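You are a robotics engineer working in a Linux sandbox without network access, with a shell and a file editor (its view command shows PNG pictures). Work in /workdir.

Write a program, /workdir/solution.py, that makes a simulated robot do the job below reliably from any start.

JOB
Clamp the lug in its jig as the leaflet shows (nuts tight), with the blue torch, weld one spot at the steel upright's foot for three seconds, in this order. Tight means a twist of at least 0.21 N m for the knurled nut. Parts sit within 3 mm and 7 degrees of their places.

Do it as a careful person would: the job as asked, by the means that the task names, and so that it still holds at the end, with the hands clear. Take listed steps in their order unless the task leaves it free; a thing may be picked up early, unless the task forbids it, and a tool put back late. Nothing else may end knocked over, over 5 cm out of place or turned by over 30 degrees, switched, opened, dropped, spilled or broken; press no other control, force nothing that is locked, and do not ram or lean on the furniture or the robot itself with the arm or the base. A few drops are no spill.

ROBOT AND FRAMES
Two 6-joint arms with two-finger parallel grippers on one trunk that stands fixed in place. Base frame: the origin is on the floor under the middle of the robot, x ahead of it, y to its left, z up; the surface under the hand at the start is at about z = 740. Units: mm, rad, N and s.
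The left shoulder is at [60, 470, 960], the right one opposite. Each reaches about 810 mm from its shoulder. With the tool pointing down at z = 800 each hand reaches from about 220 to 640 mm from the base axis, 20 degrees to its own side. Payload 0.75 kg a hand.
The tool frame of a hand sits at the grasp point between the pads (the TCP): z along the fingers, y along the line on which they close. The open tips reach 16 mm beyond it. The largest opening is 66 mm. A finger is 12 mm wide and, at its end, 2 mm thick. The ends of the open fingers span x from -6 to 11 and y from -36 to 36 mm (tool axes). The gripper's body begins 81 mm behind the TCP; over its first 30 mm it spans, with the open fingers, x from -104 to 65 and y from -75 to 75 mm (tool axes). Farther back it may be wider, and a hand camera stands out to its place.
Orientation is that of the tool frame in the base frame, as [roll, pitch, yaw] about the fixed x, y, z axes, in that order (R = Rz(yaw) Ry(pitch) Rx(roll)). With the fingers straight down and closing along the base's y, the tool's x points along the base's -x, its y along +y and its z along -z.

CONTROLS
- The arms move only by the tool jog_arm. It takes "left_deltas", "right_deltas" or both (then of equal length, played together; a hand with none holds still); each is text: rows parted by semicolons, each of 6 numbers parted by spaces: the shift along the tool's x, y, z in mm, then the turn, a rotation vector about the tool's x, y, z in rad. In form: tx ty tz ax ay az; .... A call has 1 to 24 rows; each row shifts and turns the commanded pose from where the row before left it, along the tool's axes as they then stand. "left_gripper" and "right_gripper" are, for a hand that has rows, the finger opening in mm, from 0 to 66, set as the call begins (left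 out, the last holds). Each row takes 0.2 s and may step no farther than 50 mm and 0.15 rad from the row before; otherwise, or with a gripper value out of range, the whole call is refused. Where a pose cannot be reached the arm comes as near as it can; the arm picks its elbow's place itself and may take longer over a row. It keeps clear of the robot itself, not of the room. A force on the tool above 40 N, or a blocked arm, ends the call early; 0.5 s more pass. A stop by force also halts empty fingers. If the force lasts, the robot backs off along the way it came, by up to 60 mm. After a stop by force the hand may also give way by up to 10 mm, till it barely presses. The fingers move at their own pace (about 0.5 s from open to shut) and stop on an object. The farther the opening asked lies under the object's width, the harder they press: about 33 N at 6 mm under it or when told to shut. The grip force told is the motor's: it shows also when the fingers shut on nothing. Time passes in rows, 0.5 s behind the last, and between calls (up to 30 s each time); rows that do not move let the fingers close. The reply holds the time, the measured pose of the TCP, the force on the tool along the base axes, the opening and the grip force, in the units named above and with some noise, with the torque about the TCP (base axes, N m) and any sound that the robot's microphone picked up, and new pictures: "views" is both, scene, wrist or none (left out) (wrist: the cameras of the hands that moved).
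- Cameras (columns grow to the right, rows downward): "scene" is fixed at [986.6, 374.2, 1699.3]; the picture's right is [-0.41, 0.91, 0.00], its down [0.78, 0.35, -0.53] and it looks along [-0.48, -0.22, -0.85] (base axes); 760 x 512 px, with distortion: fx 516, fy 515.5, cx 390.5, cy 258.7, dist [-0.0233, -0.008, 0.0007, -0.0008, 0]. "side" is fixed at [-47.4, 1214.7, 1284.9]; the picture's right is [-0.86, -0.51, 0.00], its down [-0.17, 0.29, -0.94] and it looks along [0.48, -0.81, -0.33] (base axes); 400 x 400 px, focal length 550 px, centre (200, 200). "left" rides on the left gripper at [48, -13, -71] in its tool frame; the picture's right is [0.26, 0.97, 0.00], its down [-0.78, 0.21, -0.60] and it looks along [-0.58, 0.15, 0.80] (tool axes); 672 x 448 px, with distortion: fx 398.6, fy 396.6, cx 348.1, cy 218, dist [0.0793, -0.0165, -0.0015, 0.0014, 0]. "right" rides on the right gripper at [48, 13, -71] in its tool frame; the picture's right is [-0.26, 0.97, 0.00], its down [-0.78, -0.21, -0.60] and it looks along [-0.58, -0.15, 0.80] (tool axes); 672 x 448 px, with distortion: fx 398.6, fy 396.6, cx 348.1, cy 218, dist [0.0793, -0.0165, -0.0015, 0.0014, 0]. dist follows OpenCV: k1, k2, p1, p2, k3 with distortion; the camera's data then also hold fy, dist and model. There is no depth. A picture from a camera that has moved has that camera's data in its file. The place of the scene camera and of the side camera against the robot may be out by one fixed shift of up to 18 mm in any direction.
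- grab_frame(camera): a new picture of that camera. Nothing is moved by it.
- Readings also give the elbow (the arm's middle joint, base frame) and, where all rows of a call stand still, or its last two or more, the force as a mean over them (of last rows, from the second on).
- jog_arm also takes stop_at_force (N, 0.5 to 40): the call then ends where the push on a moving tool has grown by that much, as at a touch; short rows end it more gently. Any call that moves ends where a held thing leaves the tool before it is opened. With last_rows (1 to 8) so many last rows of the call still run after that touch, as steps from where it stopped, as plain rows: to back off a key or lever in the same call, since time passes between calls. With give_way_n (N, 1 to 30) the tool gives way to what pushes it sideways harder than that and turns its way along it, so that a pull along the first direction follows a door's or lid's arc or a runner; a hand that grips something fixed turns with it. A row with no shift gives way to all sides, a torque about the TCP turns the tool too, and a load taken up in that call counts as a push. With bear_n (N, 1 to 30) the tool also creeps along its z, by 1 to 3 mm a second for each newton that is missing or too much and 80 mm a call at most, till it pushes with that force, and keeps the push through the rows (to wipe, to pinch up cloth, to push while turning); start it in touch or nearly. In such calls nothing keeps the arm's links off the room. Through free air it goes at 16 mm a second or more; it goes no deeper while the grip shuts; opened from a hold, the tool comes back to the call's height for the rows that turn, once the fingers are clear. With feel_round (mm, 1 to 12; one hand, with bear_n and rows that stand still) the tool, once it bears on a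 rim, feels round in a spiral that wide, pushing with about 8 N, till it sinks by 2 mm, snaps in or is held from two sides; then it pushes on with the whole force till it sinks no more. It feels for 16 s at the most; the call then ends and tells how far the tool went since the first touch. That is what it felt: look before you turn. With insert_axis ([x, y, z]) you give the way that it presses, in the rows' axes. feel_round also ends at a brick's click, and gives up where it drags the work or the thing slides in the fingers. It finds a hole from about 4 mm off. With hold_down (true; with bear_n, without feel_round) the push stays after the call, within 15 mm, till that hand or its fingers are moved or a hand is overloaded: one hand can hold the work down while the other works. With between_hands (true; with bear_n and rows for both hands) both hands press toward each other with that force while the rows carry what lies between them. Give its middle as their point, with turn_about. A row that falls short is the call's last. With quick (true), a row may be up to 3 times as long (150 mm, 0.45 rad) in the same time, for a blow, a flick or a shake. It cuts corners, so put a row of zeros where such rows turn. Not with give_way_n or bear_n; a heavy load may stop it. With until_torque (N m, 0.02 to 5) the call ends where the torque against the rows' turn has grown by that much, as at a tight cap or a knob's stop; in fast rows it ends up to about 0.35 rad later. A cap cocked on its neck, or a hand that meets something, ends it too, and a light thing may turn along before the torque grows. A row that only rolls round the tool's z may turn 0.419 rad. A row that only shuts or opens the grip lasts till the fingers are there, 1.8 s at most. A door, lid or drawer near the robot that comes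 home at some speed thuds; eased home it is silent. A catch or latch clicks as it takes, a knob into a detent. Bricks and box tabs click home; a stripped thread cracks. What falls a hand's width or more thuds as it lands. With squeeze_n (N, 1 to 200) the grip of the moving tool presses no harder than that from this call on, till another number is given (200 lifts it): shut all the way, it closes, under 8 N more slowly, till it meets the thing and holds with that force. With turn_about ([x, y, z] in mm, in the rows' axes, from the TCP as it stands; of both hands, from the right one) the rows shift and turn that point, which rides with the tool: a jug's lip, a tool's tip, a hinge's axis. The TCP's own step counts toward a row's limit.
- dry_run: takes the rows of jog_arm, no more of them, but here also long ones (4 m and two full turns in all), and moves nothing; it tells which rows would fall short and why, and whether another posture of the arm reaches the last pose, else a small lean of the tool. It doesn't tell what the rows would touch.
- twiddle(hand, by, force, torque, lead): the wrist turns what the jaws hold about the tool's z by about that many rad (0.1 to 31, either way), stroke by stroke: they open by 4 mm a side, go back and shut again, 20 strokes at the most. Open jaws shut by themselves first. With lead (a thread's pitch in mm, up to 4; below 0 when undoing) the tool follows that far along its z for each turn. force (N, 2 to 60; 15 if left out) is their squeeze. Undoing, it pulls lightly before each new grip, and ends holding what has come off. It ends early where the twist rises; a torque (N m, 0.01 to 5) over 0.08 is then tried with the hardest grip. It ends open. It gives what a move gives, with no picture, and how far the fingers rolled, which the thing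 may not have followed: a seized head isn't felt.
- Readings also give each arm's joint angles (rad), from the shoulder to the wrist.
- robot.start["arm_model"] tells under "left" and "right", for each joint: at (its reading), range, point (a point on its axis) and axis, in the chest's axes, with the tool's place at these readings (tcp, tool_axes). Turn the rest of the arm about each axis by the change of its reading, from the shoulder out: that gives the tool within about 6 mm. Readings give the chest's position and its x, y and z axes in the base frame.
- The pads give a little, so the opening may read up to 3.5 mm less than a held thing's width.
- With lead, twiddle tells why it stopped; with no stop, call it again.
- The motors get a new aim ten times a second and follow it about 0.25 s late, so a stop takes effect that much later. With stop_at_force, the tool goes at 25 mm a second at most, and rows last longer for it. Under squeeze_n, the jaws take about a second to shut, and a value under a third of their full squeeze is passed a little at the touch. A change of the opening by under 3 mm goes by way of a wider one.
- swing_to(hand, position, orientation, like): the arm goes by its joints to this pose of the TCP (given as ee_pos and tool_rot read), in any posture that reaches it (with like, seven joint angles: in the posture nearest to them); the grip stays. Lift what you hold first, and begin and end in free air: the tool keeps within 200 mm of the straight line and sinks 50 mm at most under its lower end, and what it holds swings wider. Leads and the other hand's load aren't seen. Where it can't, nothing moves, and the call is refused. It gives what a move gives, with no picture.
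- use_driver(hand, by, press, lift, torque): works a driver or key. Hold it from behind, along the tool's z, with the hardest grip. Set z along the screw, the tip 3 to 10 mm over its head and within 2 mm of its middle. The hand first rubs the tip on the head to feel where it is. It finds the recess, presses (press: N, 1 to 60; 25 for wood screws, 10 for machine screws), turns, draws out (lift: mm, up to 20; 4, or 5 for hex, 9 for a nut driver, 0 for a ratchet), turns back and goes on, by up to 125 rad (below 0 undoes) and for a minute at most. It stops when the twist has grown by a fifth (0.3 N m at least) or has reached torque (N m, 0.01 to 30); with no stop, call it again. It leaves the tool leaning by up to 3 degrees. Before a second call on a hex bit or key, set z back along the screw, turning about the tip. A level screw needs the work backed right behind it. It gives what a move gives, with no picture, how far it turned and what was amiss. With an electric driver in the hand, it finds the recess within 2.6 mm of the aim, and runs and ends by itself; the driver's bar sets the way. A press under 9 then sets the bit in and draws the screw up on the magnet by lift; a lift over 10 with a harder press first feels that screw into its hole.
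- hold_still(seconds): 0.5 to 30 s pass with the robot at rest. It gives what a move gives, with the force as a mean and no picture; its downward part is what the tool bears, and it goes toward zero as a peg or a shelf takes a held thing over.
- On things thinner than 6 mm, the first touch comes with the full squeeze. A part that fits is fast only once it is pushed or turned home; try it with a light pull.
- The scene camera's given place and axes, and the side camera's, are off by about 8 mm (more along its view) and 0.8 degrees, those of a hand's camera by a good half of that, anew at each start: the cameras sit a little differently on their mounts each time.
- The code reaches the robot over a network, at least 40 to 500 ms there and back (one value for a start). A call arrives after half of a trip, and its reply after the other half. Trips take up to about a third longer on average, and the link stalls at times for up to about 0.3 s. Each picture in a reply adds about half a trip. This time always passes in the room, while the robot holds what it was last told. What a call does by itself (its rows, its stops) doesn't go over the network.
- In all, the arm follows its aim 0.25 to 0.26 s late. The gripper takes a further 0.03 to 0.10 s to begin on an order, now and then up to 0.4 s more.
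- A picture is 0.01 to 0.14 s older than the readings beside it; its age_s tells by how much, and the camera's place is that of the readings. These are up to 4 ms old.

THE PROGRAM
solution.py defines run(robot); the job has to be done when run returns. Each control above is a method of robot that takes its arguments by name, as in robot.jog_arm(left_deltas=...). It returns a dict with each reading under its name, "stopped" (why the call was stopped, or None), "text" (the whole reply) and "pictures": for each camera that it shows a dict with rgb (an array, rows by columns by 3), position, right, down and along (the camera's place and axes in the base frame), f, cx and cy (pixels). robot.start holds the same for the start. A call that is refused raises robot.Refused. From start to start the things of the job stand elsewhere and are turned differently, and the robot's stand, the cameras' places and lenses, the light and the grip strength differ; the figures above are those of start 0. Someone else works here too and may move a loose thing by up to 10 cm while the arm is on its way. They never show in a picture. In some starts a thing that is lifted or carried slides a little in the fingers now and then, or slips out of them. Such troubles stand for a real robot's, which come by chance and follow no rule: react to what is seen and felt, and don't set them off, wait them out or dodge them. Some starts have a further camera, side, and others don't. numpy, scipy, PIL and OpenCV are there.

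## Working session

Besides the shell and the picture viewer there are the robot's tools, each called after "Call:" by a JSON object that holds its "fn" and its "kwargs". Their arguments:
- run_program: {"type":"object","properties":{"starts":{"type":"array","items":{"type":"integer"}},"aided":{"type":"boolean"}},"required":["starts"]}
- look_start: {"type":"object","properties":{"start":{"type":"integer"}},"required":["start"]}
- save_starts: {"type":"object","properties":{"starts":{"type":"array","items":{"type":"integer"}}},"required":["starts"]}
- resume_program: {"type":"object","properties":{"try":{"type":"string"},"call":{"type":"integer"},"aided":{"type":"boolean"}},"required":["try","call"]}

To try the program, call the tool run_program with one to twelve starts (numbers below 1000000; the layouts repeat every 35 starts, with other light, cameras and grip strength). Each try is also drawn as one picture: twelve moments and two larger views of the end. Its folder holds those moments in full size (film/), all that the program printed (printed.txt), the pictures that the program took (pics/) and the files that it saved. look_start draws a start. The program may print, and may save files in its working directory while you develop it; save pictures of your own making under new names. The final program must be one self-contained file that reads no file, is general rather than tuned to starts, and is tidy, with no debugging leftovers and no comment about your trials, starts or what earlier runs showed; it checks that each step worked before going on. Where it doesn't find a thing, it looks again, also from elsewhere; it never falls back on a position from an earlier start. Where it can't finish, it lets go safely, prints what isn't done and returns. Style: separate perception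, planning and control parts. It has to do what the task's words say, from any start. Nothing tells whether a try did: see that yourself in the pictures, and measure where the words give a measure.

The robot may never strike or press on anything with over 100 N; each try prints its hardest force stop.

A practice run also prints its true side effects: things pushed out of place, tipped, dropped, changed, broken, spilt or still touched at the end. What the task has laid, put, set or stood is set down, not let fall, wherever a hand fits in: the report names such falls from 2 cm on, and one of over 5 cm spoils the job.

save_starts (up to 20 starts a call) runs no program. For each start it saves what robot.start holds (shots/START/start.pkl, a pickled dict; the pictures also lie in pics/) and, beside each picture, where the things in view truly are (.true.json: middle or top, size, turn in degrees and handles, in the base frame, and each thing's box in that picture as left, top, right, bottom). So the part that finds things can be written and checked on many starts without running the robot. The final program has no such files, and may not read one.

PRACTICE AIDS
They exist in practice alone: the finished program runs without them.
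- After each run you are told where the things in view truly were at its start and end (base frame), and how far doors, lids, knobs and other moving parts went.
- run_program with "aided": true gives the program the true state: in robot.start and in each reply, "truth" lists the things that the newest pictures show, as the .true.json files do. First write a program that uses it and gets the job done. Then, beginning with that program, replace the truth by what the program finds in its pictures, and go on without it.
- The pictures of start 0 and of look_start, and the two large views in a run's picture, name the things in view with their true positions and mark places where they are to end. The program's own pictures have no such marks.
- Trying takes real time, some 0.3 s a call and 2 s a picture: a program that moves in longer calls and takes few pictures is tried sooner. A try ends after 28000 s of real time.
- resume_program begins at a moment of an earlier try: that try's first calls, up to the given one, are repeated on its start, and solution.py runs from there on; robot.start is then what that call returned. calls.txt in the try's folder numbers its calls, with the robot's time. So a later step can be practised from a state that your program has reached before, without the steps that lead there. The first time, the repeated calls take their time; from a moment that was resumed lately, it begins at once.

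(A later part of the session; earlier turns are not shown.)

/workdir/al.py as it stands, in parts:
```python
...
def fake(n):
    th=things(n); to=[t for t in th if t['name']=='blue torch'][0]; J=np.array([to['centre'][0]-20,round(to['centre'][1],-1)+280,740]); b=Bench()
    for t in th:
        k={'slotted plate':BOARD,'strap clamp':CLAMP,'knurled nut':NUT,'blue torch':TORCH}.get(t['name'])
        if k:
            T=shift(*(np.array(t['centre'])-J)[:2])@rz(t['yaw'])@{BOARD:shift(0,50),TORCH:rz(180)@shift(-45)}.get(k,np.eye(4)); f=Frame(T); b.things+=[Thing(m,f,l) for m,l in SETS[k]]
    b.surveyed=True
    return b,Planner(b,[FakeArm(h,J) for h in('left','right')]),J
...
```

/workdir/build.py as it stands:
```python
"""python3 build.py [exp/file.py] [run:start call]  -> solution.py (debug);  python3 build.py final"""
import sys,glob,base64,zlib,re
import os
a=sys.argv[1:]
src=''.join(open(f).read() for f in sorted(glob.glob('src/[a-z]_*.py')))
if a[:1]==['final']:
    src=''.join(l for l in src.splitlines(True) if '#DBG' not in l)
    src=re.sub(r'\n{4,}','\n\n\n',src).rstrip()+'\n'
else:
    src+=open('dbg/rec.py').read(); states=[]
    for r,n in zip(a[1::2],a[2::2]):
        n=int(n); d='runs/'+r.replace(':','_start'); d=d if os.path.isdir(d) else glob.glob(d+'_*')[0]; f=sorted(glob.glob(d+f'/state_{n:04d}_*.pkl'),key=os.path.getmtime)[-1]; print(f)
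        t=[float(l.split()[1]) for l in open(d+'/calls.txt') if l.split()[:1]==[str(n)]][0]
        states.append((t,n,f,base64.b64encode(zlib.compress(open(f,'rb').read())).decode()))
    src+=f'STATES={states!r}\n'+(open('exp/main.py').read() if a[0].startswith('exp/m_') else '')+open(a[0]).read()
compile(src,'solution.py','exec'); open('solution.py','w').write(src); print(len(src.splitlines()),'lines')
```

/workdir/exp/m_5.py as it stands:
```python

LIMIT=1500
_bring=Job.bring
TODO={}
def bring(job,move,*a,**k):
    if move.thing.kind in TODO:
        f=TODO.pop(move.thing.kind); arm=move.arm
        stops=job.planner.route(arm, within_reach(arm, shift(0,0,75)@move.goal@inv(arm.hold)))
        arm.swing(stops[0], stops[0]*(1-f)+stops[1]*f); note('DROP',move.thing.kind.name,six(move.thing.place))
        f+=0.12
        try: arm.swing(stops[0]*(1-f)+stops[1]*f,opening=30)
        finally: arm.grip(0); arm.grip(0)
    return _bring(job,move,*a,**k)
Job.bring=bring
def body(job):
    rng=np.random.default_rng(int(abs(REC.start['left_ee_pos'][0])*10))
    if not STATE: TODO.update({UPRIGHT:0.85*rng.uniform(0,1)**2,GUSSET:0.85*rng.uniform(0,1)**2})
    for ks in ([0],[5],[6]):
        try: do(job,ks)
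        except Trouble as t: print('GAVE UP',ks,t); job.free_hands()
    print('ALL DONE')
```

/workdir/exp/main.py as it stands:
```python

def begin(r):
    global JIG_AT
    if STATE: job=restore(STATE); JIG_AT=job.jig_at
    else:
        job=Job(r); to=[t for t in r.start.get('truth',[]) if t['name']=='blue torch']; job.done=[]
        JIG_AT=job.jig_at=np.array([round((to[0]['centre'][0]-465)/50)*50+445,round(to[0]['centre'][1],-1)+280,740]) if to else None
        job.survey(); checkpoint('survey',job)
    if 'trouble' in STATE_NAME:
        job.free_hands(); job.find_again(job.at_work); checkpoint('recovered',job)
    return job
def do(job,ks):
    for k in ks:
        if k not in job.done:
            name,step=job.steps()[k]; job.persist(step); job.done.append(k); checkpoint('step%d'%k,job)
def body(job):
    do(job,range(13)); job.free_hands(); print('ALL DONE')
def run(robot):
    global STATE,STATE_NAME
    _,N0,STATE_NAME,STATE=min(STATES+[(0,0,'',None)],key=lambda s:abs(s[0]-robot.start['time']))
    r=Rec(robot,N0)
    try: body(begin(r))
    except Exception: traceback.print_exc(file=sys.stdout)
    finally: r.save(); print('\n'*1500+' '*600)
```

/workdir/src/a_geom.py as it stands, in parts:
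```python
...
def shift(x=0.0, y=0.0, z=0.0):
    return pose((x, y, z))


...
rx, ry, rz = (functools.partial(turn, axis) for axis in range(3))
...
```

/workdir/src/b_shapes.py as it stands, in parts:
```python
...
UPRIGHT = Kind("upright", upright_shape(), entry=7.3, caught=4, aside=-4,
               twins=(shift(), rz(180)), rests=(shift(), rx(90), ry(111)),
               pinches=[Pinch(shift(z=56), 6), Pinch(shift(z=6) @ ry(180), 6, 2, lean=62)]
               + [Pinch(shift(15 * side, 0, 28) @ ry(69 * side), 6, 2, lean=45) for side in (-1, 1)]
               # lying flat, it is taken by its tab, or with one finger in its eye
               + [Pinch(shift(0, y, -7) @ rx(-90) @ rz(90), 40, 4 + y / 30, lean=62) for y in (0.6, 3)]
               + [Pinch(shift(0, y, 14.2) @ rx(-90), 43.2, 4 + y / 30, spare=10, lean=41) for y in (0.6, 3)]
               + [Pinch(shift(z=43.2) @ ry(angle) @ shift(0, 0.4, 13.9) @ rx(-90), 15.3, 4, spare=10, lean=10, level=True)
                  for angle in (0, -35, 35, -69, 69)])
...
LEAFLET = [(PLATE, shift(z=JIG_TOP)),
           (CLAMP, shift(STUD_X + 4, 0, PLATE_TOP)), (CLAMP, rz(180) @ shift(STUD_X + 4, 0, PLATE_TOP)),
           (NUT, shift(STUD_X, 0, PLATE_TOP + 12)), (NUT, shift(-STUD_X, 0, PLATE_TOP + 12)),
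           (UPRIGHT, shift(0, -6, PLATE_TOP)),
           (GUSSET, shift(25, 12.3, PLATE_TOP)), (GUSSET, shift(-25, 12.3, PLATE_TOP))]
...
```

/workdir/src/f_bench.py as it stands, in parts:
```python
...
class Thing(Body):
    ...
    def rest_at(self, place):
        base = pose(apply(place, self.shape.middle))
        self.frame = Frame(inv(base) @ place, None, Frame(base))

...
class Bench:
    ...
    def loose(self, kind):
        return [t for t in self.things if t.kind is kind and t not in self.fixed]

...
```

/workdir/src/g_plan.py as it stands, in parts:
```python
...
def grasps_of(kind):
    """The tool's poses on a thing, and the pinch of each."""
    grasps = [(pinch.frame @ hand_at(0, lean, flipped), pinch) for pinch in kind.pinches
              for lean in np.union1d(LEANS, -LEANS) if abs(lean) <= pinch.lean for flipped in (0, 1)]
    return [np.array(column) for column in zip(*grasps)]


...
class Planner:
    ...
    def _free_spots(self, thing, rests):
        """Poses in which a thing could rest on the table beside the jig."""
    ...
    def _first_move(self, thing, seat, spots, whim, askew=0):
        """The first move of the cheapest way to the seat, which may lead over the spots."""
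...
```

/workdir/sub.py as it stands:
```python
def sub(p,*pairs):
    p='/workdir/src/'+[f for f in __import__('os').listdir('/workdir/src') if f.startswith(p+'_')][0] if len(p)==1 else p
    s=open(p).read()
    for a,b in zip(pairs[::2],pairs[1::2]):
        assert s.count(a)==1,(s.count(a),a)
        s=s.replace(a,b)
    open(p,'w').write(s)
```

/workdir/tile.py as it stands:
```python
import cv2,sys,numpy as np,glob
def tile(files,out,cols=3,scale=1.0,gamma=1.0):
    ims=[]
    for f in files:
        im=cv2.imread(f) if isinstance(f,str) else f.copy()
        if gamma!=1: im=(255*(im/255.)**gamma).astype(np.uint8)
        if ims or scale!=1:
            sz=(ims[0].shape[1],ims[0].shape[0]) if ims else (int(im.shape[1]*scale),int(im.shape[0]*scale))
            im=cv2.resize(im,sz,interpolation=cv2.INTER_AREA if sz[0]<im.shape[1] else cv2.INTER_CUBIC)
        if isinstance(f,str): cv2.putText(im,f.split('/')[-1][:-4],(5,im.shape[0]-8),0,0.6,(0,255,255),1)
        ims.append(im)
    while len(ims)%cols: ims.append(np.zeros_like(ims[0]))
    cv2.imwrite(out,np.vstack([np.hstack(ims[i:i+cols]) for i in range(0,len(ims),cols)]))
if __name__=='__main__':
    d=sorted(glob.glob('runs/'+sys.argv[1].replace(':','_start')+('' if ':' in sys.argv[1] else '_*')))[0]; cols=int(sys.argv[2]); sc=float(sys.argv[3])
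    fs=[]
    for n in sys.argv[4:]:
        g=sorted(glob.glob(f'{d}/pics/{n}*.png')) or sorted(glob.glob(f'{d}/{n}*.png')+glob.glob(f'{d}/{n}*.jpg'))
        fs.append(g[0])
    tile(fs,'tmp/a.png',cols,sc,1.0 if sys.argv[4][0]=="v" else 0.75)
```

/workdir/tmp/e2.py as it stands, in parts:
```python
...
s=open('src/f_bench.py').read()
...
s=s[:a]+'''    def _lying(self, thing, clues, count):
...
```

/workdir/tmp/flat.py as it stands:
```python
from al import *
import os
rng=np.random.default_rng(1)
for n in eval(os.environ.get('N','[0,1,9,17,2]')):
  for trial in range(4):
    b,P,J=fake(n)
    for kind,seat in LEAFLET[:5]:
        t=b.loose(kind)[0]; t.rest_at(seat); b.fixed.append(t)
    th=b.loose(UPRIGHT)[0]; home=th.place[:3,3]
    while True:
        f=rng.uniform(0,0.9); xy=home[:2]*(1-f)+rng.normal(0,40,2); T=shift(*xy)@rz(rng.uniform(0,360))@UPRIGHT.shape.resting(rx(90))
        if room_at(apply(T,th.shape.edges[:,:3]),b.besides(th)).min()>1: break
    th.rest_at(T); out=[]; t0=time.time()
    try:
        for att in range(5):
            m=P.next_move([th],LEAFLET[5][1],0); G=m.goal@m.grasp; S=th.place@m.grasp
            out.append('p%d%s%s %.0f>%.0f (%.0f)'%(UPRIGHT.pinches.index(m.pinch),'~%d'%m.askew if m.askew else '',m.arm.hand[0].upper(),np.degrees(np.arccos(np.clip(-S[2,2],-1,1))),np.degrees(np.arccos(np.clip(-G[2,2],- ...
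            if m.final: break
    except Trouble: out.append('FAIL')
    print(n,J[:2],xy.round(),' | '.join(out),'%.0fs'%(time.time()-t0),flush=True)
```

```bash
cd /workdir; sed -i 's/shift(0, 0.4, 13.9)/shift(0, 0.5, 13.9)/' src/b_shapes.py; timeout 550 python3 - < tmp/flat.py
```

```text
0 [495.  20.] [ 75. 236.] p11L 10>81 (8) 2s
0 [495.  20.] [ 51. 210.] p11L 10>81 (8) 2s
0 [495.  20.] [ 14. 186.] p11L 10>81 (8) 2s
0 [495.  20.] [105. 150.] p8~15L 10>90 (14) 43s
1 [495. -30.] [-30. 102.] p11L 10>81 (9) 2s
1 [495. -30.] [ 33. 131.] p9~40L 10>84 (17) 107s
1 [495. -30.] [-23. 161.] p11L 10>81 (9) 1s
1 [495. -30.] [  9. 109.] p11L 0>90 (10) 1s
9 [545.  20.] [ 26. 121.] p12L 10>81 (9) 1s
9 [545.  20.] [ 70. 249.] p12L 10>81 (9) 1s
9 [545.  20.] [ 52. 131.] FAIL 138s
9 [545.  20.] [ 55. 216.] p12L 10>81 (9) 2s
17 [445.  20.] [ 34. 121.] p9L 10>84 (9) 2s
17 [445.  20.] [  5. 115.] p11L 10>81 (8) 2s
17 [445.  20.] [ 19. 134.] p11L 10>81 (8) 2s
17 [445.  20.] [ 38. 144.] p11L 10>81 (8) 2s
2 [445. -80.] [100. 189.] p11~15L 0>90 (12) 40s
2 [445. -80.] [ 12. 210.] p11L 10>81 (9) 2s
2 [445. -80.] [141. 172.] FAIL 71s
2 [445. -80.] [ 67. 188.] p11L 10>81 (9) 2s
```

```bash
cd /workdir; cat > tmp/f2.py <<'EOF'
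from al import *
import al
b,P,J=fake(1)
for kind,seat in LEAFLET[:5]:
    t=b.loose(kind)[0]; t.rest_at(seat); b.fixed.append(t)
th=b.loose(UPRIGHT)[0]; th.rest_at(shift(6.6,141.4,3)@rz(69)@rx(90))
_c=al.cheapest_way; N=[0]
def c(s,k):
    r=_c(s,k); N[0]+=1
    if N[0]<6 or N[0]%40==0:
        G,pin=grasps_of(UPRIGHT); w=r[1]
        print(N[0],r[0],w,[(UPRIGHT.pinches.index(pin[g%len(G)]),g) for g in [(s[a]+s[b_]+k).argmin() for a,b_ in zip(w,w[1:])]],[spots[i-2][2].round(1) for i in w[1:-1]])
    return r
al.cheapest_way=c
spots=P._free_spots(th,UPRIGHT.rests); print(len(spots)); t=time.time()
print(P._first_move(th,LEAFLET[5][1],spots,0).cost,time.time()-t,N)
EOF
python3 - < tmp/f2.py
```

```text
3958
1 14.783818340301513 [0, np.int64(7), np.int64(1)] [(5, np.int64(192)), (11, np.int64(278))] [array([0., 1., 0., 3.])]
2 14.783818340301513 [0, np.int64(58), np.int64(1)] [(5, np.int64(192)), (11, np.int64(278))] [array([0., 1., 0., 3.])]
3 14.783818340301513 [0, np.int64(63), np.int64(1)] [(5, np.int64(192)), (11, np.int64(278))] [array([0., 1., 0., 3.])]
4 14.783818340301513 [0, np.int64(89), np.int64(1)] [(5, np.int64(192)), (11, np.int64(278))] [array([0., 1., 0., 3.])]
5 14.783818340301513 [0, np.int64(111), np.int64(1)] [(5, np.int64(192)), (11, np.int64(278))] [array([0., 1., 0., 3.])]
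40 14.783818340301513 [0, np.int64(1326), np.int64(1)] [(5, np.int64(192)), (11, np.int64(278))] [array([0., 1., 0., 3.])]
80 14.783818340301513 [0, np.int64(2530), np.int64(1)] [(5, np.int64(192)), (11, np.int64(278))] [array([0., 1., 0., 3.])]
120 14.783818340301513 [0, np.int64(3892), np.int64(1)] [(5, np.int64(192)), (11, np.int64(278))] [array([0., 1., 0., 3.])]
160 14.798479950428009 [0, np.int64(1141), np.int64(1)] [(5, np.int64(194)), (11, np.int64(278))] [array([0., 1., 0., 3.])]
200 14.798479950428009 [0, np.int64(3655), np.int64(1)] [(5, np.int64(194)), (11, np.int64(278))] [array([0., 1., 0., 3.])]
240 14.818695193529129 [0, np.int64(3404), np.int64(1)] [(5, np.int64(194)), (11, np.int64(278))] [array([0., 1., 0., 3.])]
280 14.851384735107422 [0, np.int64(775), np.int64(1)] [(5, np.int64(197)), (11, np.int64(278))] [array([0., 1., 0., 3.])]
inf 35.460951805114746 [300]
```

```bash
cd /workdir; cat > tmp/e.py <<'EOF'
from sub import sub
sub('g','''            strains[list(checked)] = [row.min(0) for row in checked.values()]
''','''            strains += 0.01  # the longer it takes, the less is hoped of the spots whose room isn't checked yet
            strains[list(checked)] = [row.min(0) for row in checked.values()]
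''')
EOF
python3 - < tmp/e.py; (N='[0,4,16,32]' python3 - < tmp/plan.py) & timeout 550 python3 - < tmp/flat.py
```

```text
0 [495.  20.] [ 75. 236.] p11L 10>81 (8) 3s
0 [495.  20.] [ 51. 210.] p11L 10>81 (8) 4s
0 [495.  20.] [ 14. 186.] p11L 10>81 (8) 4s
0 [495.  20.] pL35f:27 c2L35f:15 cL28f:38 nR41f:19 (L35/78) nR28f:41 (L0/150) uL28f:31 gL20f:15 gL10f:25 w0.27 24s
0 [495.  20.] [105. 150.] p7L 20>20 (15) | p11L 10>81 (8) 14s
1 [495. -30.] [-30. 102.] p11L 10>81 (9) 3s
1 [495. -30.] [ 33. 131.] p5L 10>10 (15) | p11L 10>81 (9) 15s
1 [495. -30.] [-23. 161.] p11L 10>81 (9) 3s
1 [495. -30.] [  9. 109.] p11L 0>90 (10) 2s
9 [545.  20.] [ 26. 121.] p12L 10>81 (9) 2s
9 [545.  20.] [ 70. 249.] p12L 10>81 (9) 3s
4 [495. -30.] pL45f:11 c4L10:21>c2R35f:19 c4L41f:09 nR35f:28 (R41/96) nR35f:37 (R0/150) uL45f:13 gL10f:33>gL49f:16 gL20:16 w0.55 39s
9 [545.  20.] [ 52. 131.] p7L 28>28 (16) | p12L 10>81 (9) 13s
9 [545.  20.] [ 55. 216.] p12L 10>81 (9) 3s
17 [445.  20.] [ 34. 121.] p9L 10>84 (9) 4s
17 [445.  20.] [  5. 115.] p11L 10>81 (8) 3s
17 [445.  20.] [ 19. 134.] p11L 10>81 (8) 4s
17 [445.  20.] [ 38. 144.] p11L 10>81 (8) 4s
2 [445. -80.] [100. 189.] p7L 10>10 (15) | p11L 10>81 (9) 14s
2 [445. -80.] [ 12. 210.] p11L 10>81 (9) 3s
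2 [445. -80.] [141. 172.] p5L 28>28 (15) | p11L 10>81 (9) 14s
2 [445. -80.] [ 67. 188.] p11L 10>81 (9) 3s
```

```bash
cd /workdir; sleep 60; sed -i 's/^LIMIT=1500/LIMIT=1800/' exp/m_5.py; python3 build.py exp/m_5.py
```

```text
2435 lines
```

Call:
{"fn": "run_program", "kwargs": {"starts": [1085,1086,1088,1092,1094,1095,1096,1100,1102,1105,1107,1113], "aided": true}}

```text
start 1085: the program ran to its end; ended at 565 s after 306 calls; force stops 0; side effects: none; picture: runs/039_start1085/film.png
truly, at the start (base frame, mm): slotted plate middle [460.0, 435.0, 764.0], turned -123.0 degrees; steel upright middle [572.0, 434.0, 785.0], turned -33.0 degrees; gusset middle [540.0, 383.0, 771.0], turned -123.0 degrees; strap clamp middle [386.0, 138.0, 746.0], turned -137.0 degrees; gusset middle [508.0, 333.0, 771.0], turned -123.0 degrees; strap clamp middle [567.0, 190.0, 746.0], turned 117.0 degrees; knurled nut middle [424.0, -169.0, 749.0], turned -5.0 degrees; knurled nut middle [399.0, -455.0, 749.0], turned -101.0 degrees; blue torch middle [515.0, -261.0, 796.0], turned -90.0 degrees; blue torch trigger middle [515.0, -260.0, 835.0], slid to -0.0 (shut 0.0, open 5.0)
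truly, at the end (base frame, mm): slotted plate middle [495.0, 20.0, 764.0], turned 0.0 degrees; steel upright middle [495.0, 14.0, 796.0], turned 0.0 degrees; gusset middle [520.0, 33.0, 782.0], turned 1.0 degrees; strap clamp middle [386.0, 138.0, 746.0], turned -137.0 degrees; gusset middle [554.0, 128.0, 743.0], turned -179.0 degrees; strap clamp middle [567.0, 190.0, 746.0], turned 117.0 degrees; knurled nut middle [424.0, -169.0, 749.0], turned -5.0 degrees; knurled nut middle [399.0, -455.0, 749.0], turned -101.0 degrees; blue torch middle [515.0, -261.0, 796.0], turned -90.0 degrees; blue torch trigger middle [515.0, -260.0, 835.0], slid to -0.0 (shut 0.0, open 5.0); slotted board middle [500.0, 409.0, 750.0], turned -123.0 degrees; leaflet middle [807.0, 334.0, 873.0], turned -102.0 degrees; blue torch hose middle [669.0, -411.0, 756.0]
truly, parts that move: blue torch trigger slides from 0 (shut) to 5 (open) mm: -0 at the start, -0 to -0 on the way, -0 at the end; tack welder switch turns from 0 (shut) to 90 (open) degrees: 90 at the start, 90 to 90 on the way, 90 at the end
76 900', '0.81 136'] F [ 7.2 -7.3 -1.8]
304 watch right moved [-1.03 1.65 -0.43 -0.13 0.12 0.36] ['0.74 335', '0.76 638', '0.84 38'] F [-1.4 -4.9 -0.4]
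304     gusset [26.16 12.13 28.13 -0.6 -2.45 3.62] slip [0. 0. 0. 0. 0. 0.] TRUE [25. 13. 42.] 1.0 0
304 SET gusset True 0.81 174 [ 1.16 -0.17 0.13 -0.6 -2.45 3.62]
== checkpoint step6 call 306 t=810
ALL DONE
calls 306 pics 126 wait 584 total 810

start 1086: the program ran to its end; ended at 1485 s after 503 calls; force stops 0; side effects: none; picture: runs/039_start1086/film.png
truly, at the start (base frame, mm): slotted plate middle [412.0, 336.0, 764.0], turned -73.0 degrees; steel upright middle [485.0, 422.0, 785.0], turned 17.0 degrees; gusset middle [503.0, 365.0, 771.0], turned -73.0 degrees; strap clamp middle [518.0, 177.0, 746.0], turned 28.0 degrees; gusset middle [521.0, 307.0, 771.0], turned -73.0 degrees; strap clamp middle [596.0, 125.0, 746.0], turned -117.0 degrees; knurled nut middle [381.0, -325.0, 749.0], turned 106.0 degrees; knurled nut middle [458.0, -470.0, 749.0], turned -28.0 degrees; blue torch middle [515.0, -311.0, 796.0], turned -90.0 degrees; blue torch trigger middle [515.0, -310.0, 835.0], slid to -0.0 (shut 0.0, open 5.0); slotted board middle [460.0, 351.0, 750.0], turned -73.0 degrees
truly, at the end (base frame, mm): slotted plate middle [495.0, -30.0, 764.0], turned 0.0 degrees; steel upright middle [826.0, 252.0, 769.0], turned 69.0 degrees; gusset middle [503.0, 365.0, 771.0], turned -73.0 degrees; strap clamp middle [518.0, 177.0, 746.0], turned 28.0 degrees; gusset middle [521.0, 307.0, 771.0], turned -73.0 degrees; strap clamp middle [596.0, 125.0, 746.0], turned -117.0 degrees; knurled nut middle [381.0, -325.0, 749.0], turned 106.0 degrees; knurled nut middle [458.0, -470.0, 749.0], turned -28.0 degrees; blue torch middle [515.0, -311.0, 796.0], turned -90.0 degrees; blue torch trigger middle [515.0, -310.0, 835.0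], slid to -0.0 (shut 0.0, open 5.0); tack welder switch middle [869.0, -450.0, 851.0], turned to 90.0 degrees (shut 0.0, open 90.0); blue torch hose middle [669.0, -461.0, 756.0]; slotted board middle [459.0, 351.0, 750.0], turned -73.0 degrees
truly, parts that move: blue torch trigger slides from 0 (shut) to 5 (open) mm: -0 at the start, -0 to -0 on the way, -0 at the end; tack welder switch turns from 0 (shut) to 90 (open) degrees: 90 at the start, 90 to 90 on the way, 90 at the end
], **options)
  File "solution.py", line 1694, in _jog
    reply = self.robot.jog_arm(**{f"{self.hand}_deltas": ";".join(rows[:24])}, **options)
  File "solution.py", line 2329, in f
    if time.time() - s.t0 > LIMIT: raise RuntimeError('real time limit')
                                   ^^^^^^^^^^^^^^^^^^^^^^^^^^^^^^^^^^^^^
RuntimeError: real time limit
calls 503 pics 199 wait 1265 total 1802

start 1088: the program ran to its end; ended at 955 s after 592 calls; force stops 0; side effects: none; picture: runs/039_start1088/film.png
truly, at the start (base frame, mm): slotted plate middle [493.0, 375.0, 764.0], turned -82.0 degrees; steel upright middle [579.0, 447.0, 785.0], turned 8.0 degrees; gusset middle [588.0, 388.0, 771.0], turned -82.0 degrees; strap clamp middle [416.0, 175.0, 746.0], turned -29.0 degrees; gusset middle [596.0, 328.0, 771.0], turned -82.0 degrees; strap clamp middle [586.0, 111.0, 746.0], turned -24.0 degrees; knurled nut middle [351.0, -179.0, 749.0], turned 107.0 degrees; knurled nut middle [356.0, -412.0, 749.0], turned 103.0 degrees; blue torch middle [515.0, -310.0, 796.0], turned -90.0 degrees; blue torch trigger middle [515.0, -310.0, 835.0], slid to -0.0 (shut 0.0, open 5.0)
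truly, at the end (base frame, mm): slotted plate middle [495.0, -30.0, 764.0], turned 0.0 degrees; steel upright middle [495.0, -36.0, 796.0], turned 0.0 degrees; gusset middle [520.0, -17.0, 782.0], turned 0.0 degrees; strap clamp middle [416.0, 175.0, 746.0], turned -29.0 degrees; gusset middle [596.0, 329.0, 771.0], turned -82.0 degrees; strap clamp middle [586.0, 111.0, 746.0], turned -24.0 degrees; knurled nut middle [351.0, -179.0, 749.0], turned 107.0 degrees; knurled nut middle [356.0, -412.0, 749.0], turned 103.0 degrees; blue torch middle [515.0, -310.0, 796.0], turned -90.0 degrees; blue torch trigger middle [515.0, -310.0, 835.0], slid to -0.0 (shut 0.0, open 5.0); leaflet middle [779.0, 183.0, 873.0], turned -88.0 degrees; slotted board middle [542.0, 382.0, 750.0], turned -82.0 degrees; blue torch hose middle [670.0, -461.0, 756.0]
truly, parts that move: blue torch trigger slides from 0 (shut) to 5 (open) mm: -0 at the start, -0 to -0 on the way, -0 at the end; tack welder switch turns from 0 (shut) to 90 (open) degrees: 90 at the start, 90 to 90 on the way, 90 at the end
03', '0.87 123'] F [ 7.8 -4.1 -2.9]
591 watch right moved [ 0.15 1.32 -0.48 0.11 -0.07 -0.11] ['0.88 178', '0.85 495', '0.86 59'] F [-5.1 -7.3 -0.8]
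591     gusset [24.58 12.92 27.95 -0.15 -0.2 0.31] slip [0. 0. 0. 0. 0. 0.] TRUE [25. 13. 42.] 0.0 0
591 SET gusset True 0.86 182 [-0.42 0.62 -0.05 -0.15 -0.2 0.31]
== checkpoint step6 call 592 t=1456
ALL DONE
calls 592 pics 282 wait 1108 total 1456

start 1092: the program ran to its end; ended at 565 s after 314 calls; force stops 0; side effects: none; picture: runs/039_start1092/film.png
truly, at the start (base frame, mm): slotted plate middle [451.0, 395.0, 764.0], turned -104.0 degrees; steel upright middle [558.0, 431.0, 785.0], turned -14.0 degrees; gusset middle [544.0, 372.0, 771.0], turned -104.0 degrees; strap clamp middle [468.0, 91.0, 746.0], turned 34.0 degrees; gusset middle [530.0, 314.0, 771.0], turned -104.0 degrees; strap clamp middle [642.0, 51.0, 746.0], turned -53.0 degrees; knurled nut middle [371.0, -327.0, 749.0], turned 152.0 degrees; knurled nut middle [380.0, -402.0, 749.0], turned -22.0 degrees; blue torch middle [515.0, -311.0, 796.0], turned -90.0 degrees; blue torch trigger middle [515.0, -310.0, 835.0], slid to -0.0 (shut 0.0, open 5.0); slotted board middle [499.0, 383.0, 750.0], turned -104.0 degrees
truly, at the end (base frame, mm): slotted plate middle [495.0, -30.0, 764.0], turned 0.0 degrees; steel upright middle [495.0, -37.0, 796.0], turned 0.0 degrees; gusset middle [520.0, -18.0, 782.0], turned 0.0 degrees; strap clamp middle [468.0, 91.0, 746.0], turned 34.0 degrees; gusset middle [606.0, 310.0, 743.0], turned -81.0 degrees; strap clamp middle [642.0, 51.0, 746.0], turned -53.0 degrees; knurled nut middle [371.0, -327.0, 749.0], turned 152.0 degrees; knurled nut middle [380.0, -402.0, 749.0], turned -22.0 degrees; blue torch middle [515.0, -311.0, 796.0], turned -90.0 degrees; blue torch trigger middle [515.0, -310.0, 835.0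], slid to -0.0 (shut 0.0, open 5.0); leaflet middle [850.0, 155.0, 873.0], turned -79.0 degrees; slotted board middle [500.0, 383.0, 750.0], turned -103.0 degrees; blue torch hose middle [669.0, -461.0, 756.0]
truly, parts that move: blue torch trigger slides from 0 (shut) to 5 (open) mm: -0 at the start, -0 to -0 on the way, -0 at the end
7 980', '0.82 102'] F [ 1. -1. -2.8]
313 watch right moved [ 0.42 2.58 -0.06 -0.13 0.03 -0.09] ['0.89 164', '0.84 502', '0.83 57'] F [-2.3 -5.5 -0.1]
313     gusset [25.27 12.45 27.76 -0.03 -0.21 0.74] slip [0. 0. 0. 0. 0. 0.] TRUE [25. 12. 42.] 0.0 0
313 SET gusset True 0.83 159 [ 0.27 0.15 -0.24 -0.03 -0.21 0.74]
== checkpoint step6 call 314 t=773
ALL DONE
calls 314 pics 121 wait 558 total 773

start 1094: the program ran to its end; ended at 600 s after 385 calls; force stops 0; side effects: none; picture: runs/039_start1094/film.png
truly, at the start (base frame, mm): slotted plate middle [491.0, 432.0, 764.0], turned -121.0 degrees; steel upright middle [603.0, 435.0, 785.0], turned -31.0 degrees; gusset middle [573.0, 383.0, 771.0], turned -121.0 degrees; strap clamp middle [456.0, 208.0, 746.0], turned -33.0 degrees; gusset middle [543.0, 331.0, 771.0], turned -121.0 degrees; strap clamp middle [535.0, 187.0, 746.0], turned 109.0 degrees; knurled nut middle [400.0, -100.0, 749.0], turned -173.0 degrees; knurled nut middle [430.0, -233.0, 749.0], turned -32.0 degrees; blue torch middle [565.0, -261.0, 796.0], turned -90.0 degrees; blue torch trigger middle [565.0, -260.0, 835.0], slid to -0.0 (shut 0.0, open 5.0); slotted board middle [534.0, 406.0, 750.0], turned -121.0 degrees
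truly, at the end (base frame, mm): slotted plate middle [545.0, 20.0, 764.0], turned 0.0 degrees; steel upright middle [544.0, 14.0, 796.0], turned 0.0 degrees; gusset middle [569.0, 33.0, 782.0], turned 0.0 degrees; strap clamp middle [456.0, 208.0, 746.0], turned -33.0 degrees; gusset middle [540.0, 332.0, 771.0], turned -120.0 degrees; strap clamp middle [535.0, 187.0, 746.0], turned 109.0 degrees; knurled nut middle [400.0, -100.0, 749.0], turned -173.0 degrees; knurled nut middle [430.0, -233.0, 749.0], turned -32.0 degrees; blue torch middle [565.0, -261.0, 796.0], turned -90.0 degrees; leaflet middle [826.0, 269.0, 873.0], turned -86.0 degrees; blue torch trigger middle [565.0, -260.0, 835.0], slid to -0.0 (shut 0.0, open 5.0); slotted board middle [530.0, 406.0, 750.0], turned -120.0 degrees
truly, parts that move: blue torch trigger slides from 0 (shut) to 5 (open) mm: -0 at the start, -0 to -0 on the way, -0 at the end; tack welder switch turns from 0 (shut) to 90 (open) degrees: 90 at the start, 90 to 90 on the way, 90 at the end
'0.71 883', '0.84 121'] F [-3.8 2.3 0.2]
383 watch right moved [-0.35 1.63 -1.06 -0.34 0.35 0.42] ['0.75 350', '0.75 656', '0.87 44'] F [-2.2 -8.3 0.7]
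383     gusset [24.85 12.73 27.55 -0.16 0.42 0.07] slip [0. 0. 0. 0. 0. 0.] TRUE [24. 13. 42.] 0.0 0
383 SET gusset True 0.84 165 [-0.15 0.43 -0.45 -0.16 0.42 0.07]
== checkpoint step6 call 385 t=964
ALL DONE
calls 385 pics 187 wait 693 total 964

start 1095: the program ran to its end; ended at 997 s after 709 calls; force stops 0; side effects: none; picture: runs/039_start1095/film.png
truly, at the start (base frame, mm): slotted plate middle [511.0, 381.0, 764.0], turned -117.0 degrees; steel upright middle [623.0, 391.0, 785.0], turned -27.0 degrees; gusset middle [597.0, 337.0, 771.0], turned -117.0 degrees; strap clamp middle [490.0, 146.0, 746.0], turned -47.0 degrees; gusset middle [569.0, 284.0, 771.0], turned -117.0 degrees; strap clamp middle [656.0, 155.0, 746.0], turned 14.0 degrees; knurled nut middle [343.0, -355.0, 749.0], turned 151.0 degrees; knurled nut middle [357.0, -493.0, 749.0], turned -8.0 degrees; blue torch middle [515.0, -311.0, 796.0], turned -90.0 degrees; blue torch trigger middle [515.0, -310.0, 835.0], slid to -0.0 (shut 0.0, open 5.0); slotted board middle [556.0, 359.0, 750.0], turned -117.0 degrees
truly, at the end (base frame, mm): slotted plate middle [495.0, -30.0, 764.0], turned 0.0 degrees; steel upright middle [495.0, -36.0, 796.0], turned 0.0 degrees; gusset middle [578.0, 363.0, 760.0], turned -142.0 degrees; strap clamp middle [490.0, 146.0, 746.0], turned -47.0 degrees; gusset middle [520.0, -18.0, 782.0], turned 0.0 degrees; strap clamp middle [656.0, 155.0, 746.0], turned 14.0 degrees; knurled nut middle [343.0, -355.0, 749.0], turned 151.0 degrees; knurled nut middle [357.0, -493.0, 749.0], turned -8.0 degrees; blue torch middle [515.0, -311.0, 796.0], turned -90.0 degrees; blue torch trigger middle [515.0, -310.0, 835.0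], slid to -0.0 (shut 0.0, open 5.0); slotted board middle [555.0, 359.0, 750.0], turned -117.0 degrees; leaflet middle [874.0, 173.0, 873.0], turned -86.0 degrees; blue torch hose middle [669.0, -461.0, 756.0]
truly, parts that move: blue torch trigger slides from 0 (shut) to 5 (open) mm: -0 at the start, -0 to -0 on the way, -0 at the end; tack welder switch turns from 0 (shut) to 90 (open) degrees: 90 at the start, 90 to 90 on the way, 90 at the end
93', '0.85 128'] F [ 2.3 -1.7 -2.7]
708 watch right moved [-0.09 0.69 -0.45 -0.08 0.01 -0.14] ['0.89 172', '0.86 468', '0.91 45'] F [-6.2 -9. -2.7]
708     gusset [24.85 12.27 27.93 -0.48 0.03 0.03] slip [0. 0. 0. 0. 0. 0.] TRUE [25. 12. 42.] 0.0 0
708 SET gusset True 0.86 174 [-0.15 -0.03 -0.07 -0.48 0.03 0.03]
== checkpoint step6 call 709 t=1707
ALL DONE
calls 709 pics 359 wait 1318 total 1707

start 1096: the program ran to its end; ended at 780 s after 397 calls; force stops 0; side effects: none; picture: runs/039_start1096/film.png
truly, at the start (base frame, mm): slotted plate middle [558.0, 402.0, 764.0], turned -120.0 degrees; steel upright middle [671.0, 406.0, 785.0], turned -30.0 degrees; gusset middle [641.0, 354.0, 771.0], turned -120.0 degrees; strap clamp middle [445.0, 121.0, 746.0], turned -155.0 degrees; gusset middle [612.0, 302.0, 771.0], turned -120.0 degrees; strap clamp middle [584.0, 162.0, 746.0], turned -20.0 degrees; knurled nut middle [466.0, -220.0, 749.0], turned 81.0 degrees; knurled nut middle [384.0, -428.0, 749.0], turned 178.0 degrees; blue torch middle [515.0, -311.0, 796.0], turned -90.0 degrees; blue torch trigger middle [515.0, -310.0, 835.0], slid to -0.0 (shut 0.0, open 5.0); slotted board middle [602.0, 377.0, 750.0], turned -120.0 degrees
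truly, at the end (base frame, mm): slotted plate middle [495.0, -30.0, 764.0], turned 0.0 degrees; steel upright middle [496.0, -36.0, 796.0], turned -1.0 degrees; gusset middle [487.0, 193.0, 749.0], turned 131.0 degrees; strap clamp middle [445.0, 121.0, 746.0], turned -155.0 degrees; gusset middle [521.0, -18.0, 782.0], turned 0.0 degrees; strap clamp middle [584.0, 162.0, 746.0], turned -20.0 degrees; knurled nut middle [466.0, -220.0, 749.0], turned 81.0 degrees; knurled nut middle [384.0, -428.0, 749.0], turned 178.0 degrees; blue torch middle [515.0, -311.0, 796.0], turned -90.0 degrees; blue torch trigger middle [515.0, -310.0, 835.0], slid to -0.0 (shut 0.0, open 5.0); slotted board middle [597.0, 376.0, 750.0], turned -119.0 degrees; leaflet middle [909.0, 149.0, 873.0], turned -102.0 degrees; blue torch hose middle [669.0, -461.0, 756.0]
truly, parts that move: blue torch trigger slides from 0 (shut) to 5 (open) mm: -0 at the start, -0 to -0 on the way, -0 at the end
5 1115', '0.85 95'] F [-2. 0.7 -1.7]
395 watch right moved [-0.77 1.17 -0.96 -0.21 0.03 0.16] ['0.78 324', '0.80 633', '0.91 45'] F [-2.6 -7.2 0.6]
395     gusset [25.31 12.56 27.85 -0.24 -0.11 0.7 ] slip [0. 0. 0. 0. 0. 0.] TRUE [26. 12. 42.] 0.0 0
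395 SET gusset True 0.87 140 [ 0.31 0.26 -0.15 -0.24 -0.11 0.7 ]
== checkpoint step6 call 397 t=1071
ALL DONE
calls 397 pics 161 wait 805 total 1071

start 1100: the program ran to its end; ended at 1327 s after 613 calls; force stops 0; side effects: none; picture: runs/039_start1100/film.png
truly, at the start (base frame, mm): slotted plate middle [487.0, 386.0, 764.0], turned -128.0 degrees; steel upright middle [598.0, 375.0, 785.0], turned -38.0 degrees; gusset middle [562.0, 327.0, 771.0], turned -128.0 degrees; strap clamp middle [442.0, 100.0, 746.0], turned 16.0 degrees; gusset middle [526.0, 280.0, 771.0], turned -128.0 degrees; strap clamp middle [393.0, 178.0, 746.0], turned 152.0 degrees; knurled nut middle [324.0, -182.0, 749.0], turned 122.0 degrees; knurled nut middle [298.0, -504.0, 749.0], turned 61.0 degrees; blue torch middle [465.0, -310.0, 796.0], turned -90.0 degrees; blue torch trigger middle [465.0, -310.0, 835.0], slid to -0.0 (shut 0.0, open 5.0); slotted board middle [526.0, 355.0, 750.0], turned -128.0 degrees
truly, at the end (base frame, mm): slotted plate middle [445.0, -30.0, 764.0], turned 0.0 degrees; steel upright middle [445.0, -36.0, 796.0], turned 0.0 degrees; gusset middle [471.0, 46.0, 755.0], turned 92.0 degrees; strap clamp middle [442.0, 100.0, 746.0], turned 16.0 degrees; gusset middle [495.0, 152.0, 749.0], turned 141.0 degrees; strap clamp middle [393.0, 178.0, 746.0], turned 152.0 degrees; knurled nut middle [324.0, -182.0, 749.0], turned 122.0 degrees; knurled nut middle [298.0, -504.0, 749.0], turned 61.0 degrees; blue torch middle [465.0, -310.0, 796.0], turned -90.0 degrees; slotted board middle [520.0, 345.0, 750.0], turned -127.0 degrees; blue torch trigger middle [465.0, -310.0, 835.0], slid to -0.0 (shut 0.0, open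 5.0); blue torch hose middle [620.0, -461.0, 756.0]; leaflet middle [814.0, 245.0, 873.0], turned -102.0 degrees
truly, parts that move: blue torch trigger slides from 0 (shut) to 5 (open) mm: -0 at the start, -0 to -0 on the way, -0 at the end; tack welder switch turns from 0 (shut) to 90 (open) degrees: 90 at the start, 90 to 90 on the way, 90 at the end
], **options)
  File "solution.py", line 1694, in _jog
    reply = self.robot.jog_arm(**{f"{self.hand}_deltas": ";".join(rows[:24])}, **options)
  File "solution.py", line 2329, in f
    if time.time() - s.t0 > LIMIT: raise RuntimeError('real time limit')
                                   ^^^^^^^^^^^^^^^^^^^^^^^^^^^^^^^^^^^^^
RuntimeError: real time limit
calls 613 pics 278 wait 1400 total 1800

start 1102: the program ran to its end; ended at 496 s after 264 calls; force stops 0; side effects: none; picture: runs/039_start1102/film.png
truly, at the start (base frame, mm): slotted plate middle [457.0, 350.0, 764.0], turned -67.0 degrees; steel upright middle [522.0, 442.0, 785.0], turned 23.0 degrees; gusset middle [545.0, 387.0, 771.0], turned -67.0 degrees; strap clamp middle [310.0, 138.0, 746.0], turned -113.0 degrees; gusset middle [568.0, 331.0, 771.0], turned -67.0 degrees; strap clamp middle [427.0, 191.0, 746.0], turned -99.0 degrees; knurled nut middle [329.0, -168.0, 749.0], turned 115.0 degrees; knurled nut middle [342.0, -290.0, 749.0], turned -162.0 degrees; blue torch middle [465.0, -261.0, 796.0], turned -90.0 degrees; blue torch trigger middle [465.0, -260.0, 835.0], slid to -0.0 (shut 0.0, open 5.0); slotted board middle [503.0, 369.0, 750.0], turned -67.0 degrees
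truly, at the end (base frame, mm): slotted plate middle [445.0, 20.0, 764.0], turned 0.0 degrees; steel upright middle [445.0, 15.0, 796.0], turned 0.0 degrees; gusset middle [545.0, 387.0, 771.0], turned -67.0 degrees; strap clamp middle [310.0, 138.0, 746.0], turned -113.0 degrees; gusset middle [470.0, 33.0, 782.0], turned 1.0 degrees; strap clamp middle [427.0, 191.0, 746.0], turned -99.0 degrees; knurled nut middle [329.0, -168.0, 749.0], turned 115.0 degrees; knurled nut middle [342.0, -290.0, 749.0], turned -162.0 degrees; blue torch middle [465.0, -261.0, 796.0], turned -90.0 degrees; blue torch trigger middle [465.0, -260.0, 835.0], slid to -0.0 (shut 0.0, open 5.0); slotted board middle [503.0, 369.0, 750.0], turned -67.0 degrees; blue torch hose middle [619.0, -411.0, 756.0]; leaflet middle [822.0, 255.0, 873.0], turned -100.0 degrees
truly, parts that move: blue torch trigger slides from 0 (shut) to 5 (open) mm: -0 at the start, -0 to -0 on the way, -0 at the end
 '0.78 761', '0.79 85'] F [ 6.5 -5.3 -0.8]
263 watch right moved [-0.33 2.05 0.09 0.3 -0.03 0.21] ['0.85 149', '0.79 429', '0.81 36'] F [-2.6 -7.5 0.8]
263     gusset [25.33 13.11 27.43 0.33 -0.13 2.1 ] slip [0. 0. 0. 0. 0. 0.] TRUE [25. 13. 42.] 1.0 0
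263 SET gusset True 0.80 121 [ 0.33 0.81 -0.57 0.33 -0.13 2.1 ]
== checkpoint step6 call 264 t=699
ALL DONE
calls 264 pics 110 wait 494 total 699

start 1105: the program ran to its end; ended at 538 s after 301 calls; force stops 0; side effects: none; picture: runs/039_start1105/film.png
truly, at the start (base frame, mm): slotted plate middle [440.0, 387.0, 764.0], turned -61.0 degrees; steel upright middle [493.0, 486.0, 785.0], turned 29.0 degrees; gusset middle [523.0, 434.0, 771.0], turned -61.0 degrees; strap clamp middle [297.0, 172.0, 746.0], turned -53.0 degrees; gusset middle [553.0, 382.0, 771.0], turned -61.0 degrees; strap clamp middle [543.0, 154.0, 746.0], turned -71.0 degrees; knurled nut middle [336.0, -356.0, 749.0], turned -19.0 degrees; knurled nut middle [370.0, -453.0, 749.0], turned -157.0 degrees; blue torch middle [465.0, -261.0, 796.0], turned -90.0 degrees; blue torch trigger middle [465.0, -260.0, 835.0], slid to -0.0 (shut 0.0, open 5.0)
truly, at the end (base frame, mm): slotted plate middle [445.0, 20.0, 764.0], turned 0.0 degrees; steel upright middle [446.0, 13.0, 796.0], turned 0.0 degrees; gusset middle [470.0, 33.0, 782.0], turned 0.0 degrees; strap clamp middle [297.0, 172.0, 746.0], turned -53.0 degrees; gusset middle [419.0, 386.0, 751.0], turned 89.0 degrees; strap clamp middle [543.0, 154.0, 746.0], turned -71.0 degrees; knurled nut middle [336.0, -356.0, 749.0], turned -19.0 degrees; knurled nut middle [370.0, -453.0, 749.0], turned -157.0 degrees; blue torch middle [465.0, -261.0, 796.0], turned -90.0 degrees; blue torch trigger middle [465.0, -260.0, 835.0], slid to -0.0 (shut 0.0, open 5.0); slotted board middle [483.0, 411.0, 750.0], turned -61.0 degrees; blue torch hose middle [619.0, -411.0, 756.0]; leaflet middle [842.0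, 203.0, 873.0], turned -89.0 degrees
truly, parts that move: blue torch trigger slides from 0 (shut) to 5 (open) mm: -0 at the start, -0 to -0 on the way, -0 at the end; tack welder switch turns from 0 (shut) to 90 (open) degrees: 90 at the start, 90 to 90 on the way, 90 at the end
0.77 904', '0.84 111'] F [-0.5 0.1 -0.5]
300 watch right moved [ 0.09 1.81 -0.21 0.03 -0.1 -0.08] ['0.91 180', '0.88 474', '0.90 43'] F [-4. -9.9 -2.3]
300     gusset [25.14 12.84 27.78 -0.16 0.02 0.43] slip [0. 0. 0. 0. 0. 0.] TRUE [25. 13. 42.] 0.0 0
300 SET gusset True 0.86 155 [ 0.14 0.54 -0.22 -0.16 0.02 0.43]
== checkpoint step6 call 301 t=777
ALL DONE
calls 301 pics 118 wait 562 total 777

start 1107: the program ran to its end; ended at 1165 s after 437 calls; force stops 0; side effects: none; picture: runs/039_start1107/film.png
truly, at the start (base frame, mm): slotted plate middle [439.0, 277.0, 764.0], turned -88.0 degrees; steel upright middle [532.0, 340.0, 785.0], turned 2.0 degrees; gusset middle [535.0, 280.0, 771.0], turned -88.0 degrees; strap clamp middle [317.0, 181.0, 746.0], turned -14.0 degrees; gusset middle [537.0, 220.0, 771.0], turned -88.0 degrees; strap clamp middle [426.0, 121.0, 746.0], turned -178.0 degrees; knurled nut middle [329.0, -236.0, 749.0], turned -151.0 degrees; knurled nut middle [308.0, -340.0, 749.0], turned -8.0 degrees; blue torch middle [465.0, -261.0, 796.0], turned -90.0 degrees; blue torch trigger middle [465.0, -260.0, 835.0], slid to -0.0 (shut 0.0, open 5.0)
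truly, at the end (base frame, mm): slotted plate middle [445.0, 20.0, 764.0], turned 0.0 degrees; steel upright middle [445.0, 14.0, 796.0], turned 0.0 degrees; gusset middle [470.0, 33.0, 782.0], turned 0.0 degrees; strap clamp middle [317.0, 181.0, 746.0], turned -14.0 degrees; gusset middle [532.0, 222.0, 779.0], turned -86.0 degrees; strap clamp middle [426.0, 121.0, 746.0], turned -178.0 degrees; knurled nut middle [329.0, -236.0, 749.0], turned -151.0 degrees; knurled nut middle [308.0, -340.0, 749.0], turned -8.0 degrees; blue torch middle [465.0, -261.0, 796.0], turned -90.0 degrees; slotted board middle [488.0, 279.0, 750.0], turned -88.0 degrees; blue torch trigger middle [465.0, -260.0, 835.0], slid to -0.0 (shut 0.0, open 5.0); blue torch hose middle [619.0, -411.0, 756.0]; leaflet middle [779.0, 343.0, 873.0], turned -84.0 degrees
truly, parts that move: blue torch trigger slides from 0 (shut) to 5 (open) mm: -0 at the start, -0 to -0 on the way, -0 at the end; tack welder switch turns from 0 (shut) to 90 (open) degrees: 90 at the start, 90 to 90 on the way, 90 at the end
 989', '0.86 126'] F [ 1. -1. -3.7]
436 watch right moved [-0.13 0.88 -1.56 -0.1 0.1 -0.25] ['0.90 172', '0.89 469', '0.93 42'] F [-4.3 -9.7 -1.7]
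436     gusset [24.62 12.81 27.73 -0.28 -0.03 0.43] slip [0. 0. 0. 0. 0. 0.] TRUE [25. 13. 42.] 0.0 0
436 SET gusset True 0.88 168 [-0.38 0.51 -0.27 -0.28 -0.03 0.43]
== checkpoint step6 call 437 t=1408
ALL DONE
calls 437 pics 177 wait 1053 total 1408

start 1113: the program ran to its end; ended at 1020 s after 726 calls; force stops 0; side effects: none; picture: runs/039_start1113/film.png
truly, at the start (base frame, mm): slotted plate middle [561.0, 434.0, 764.0], turned -129.0 degrees; steel upright middle [673.0, 422.0, 785.0], turned -39.0 degrees; gusset middle [636.0, 374.0, 771.0], turned -129.0 degrees; strap clamp middle [374.0, 138.0, 746.0], turned 128.0 degrees; gusset middle [598.0, 328.0, 771.0], turned -129.0 degrees; strap clamp middle [563.0, 151.0, 746.0], turned 125.0 degrees; knurled nut middle [380.0, -141.0, 749.0], turned 94.0 degrees; knurled nut middle [384.0, -300.0, 749.0], turned -139.0 degrees; blue torch middle [515.0, -260.0, 796.0], turned -90.0 degrees; blue torch trigger middle [515.0, -260.0, 835.0], slid to -0.0 (shut 0.0, open 5.0); slotted board middle [600.0, 403.0, 750.0], turned -129.0 degrees
truly, at the end (base frame, mm): slotted plate middle [495.0, 20.0, 764.0], turned 0.0 degrees; steel upright middle [495.0, 14.0, 796.0], turned 0.0 degrees; gusset middle [509.0, 310.0, 743.0], turned -38.0 degrees; strap clamp middle [374.0, 138.0, 746.0], turned 128.0 degrees; gusset middle [521.0, 33.0, 782.0], turned 0.0 degrees; strap clamp middle [563.0, 151.0, 746.0], turned 125.0 degrees; knurled nut middle [380.0, -141.0, 749.0], turned 94.0 degrees; knurled nut middle [384.0, -300.0, 749.0], turned -139.0 degrees; blue torch middle [515.0, -260.0, 796.0], turned -90.0 degrees; blue torch trigger middle [515.0, -260.0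, 835.0], slid to -0.0 (shut 0.0, open 5.0); slotted board middle [600.0, 403.0, 750.0], turned -129.0 degrees; leaflet middle [909.0, 191.0, 873.0], turned -84.0 degrees; blue torch hose middle [670.0, -411.0, 756.0]
truly, parts that move: blue torch trigger slides from 0 (shut) to 5 (open) mm: -0 at the start, -0 to -0 on the way, -0 at the end
1015', '0.83 93'] F [ 6.7 -4.8 -2. ]
725 watch right moved [-1.08 2.98 0.99 0.11 -0.05 0.02] ['0.86 152', '0.83 481', '0.86 57'] F [-3.9 -8.6 0.7]
725     gusset [25.17 13.03 27.62 -0.12 -0.32 0.81] slip [0. 0. 0. 0. 0. 0.] TRUE [26. 13. 42.] 0.0 0
725 SET gusset True 0.84 151 [ 0.17 0.73 -0.38 -0.12 -0.32 0.81]
== checkpoint step6 call 726 t=1713
ALL DONE
calls 726 pics 363 wait 1332 total 1713
```

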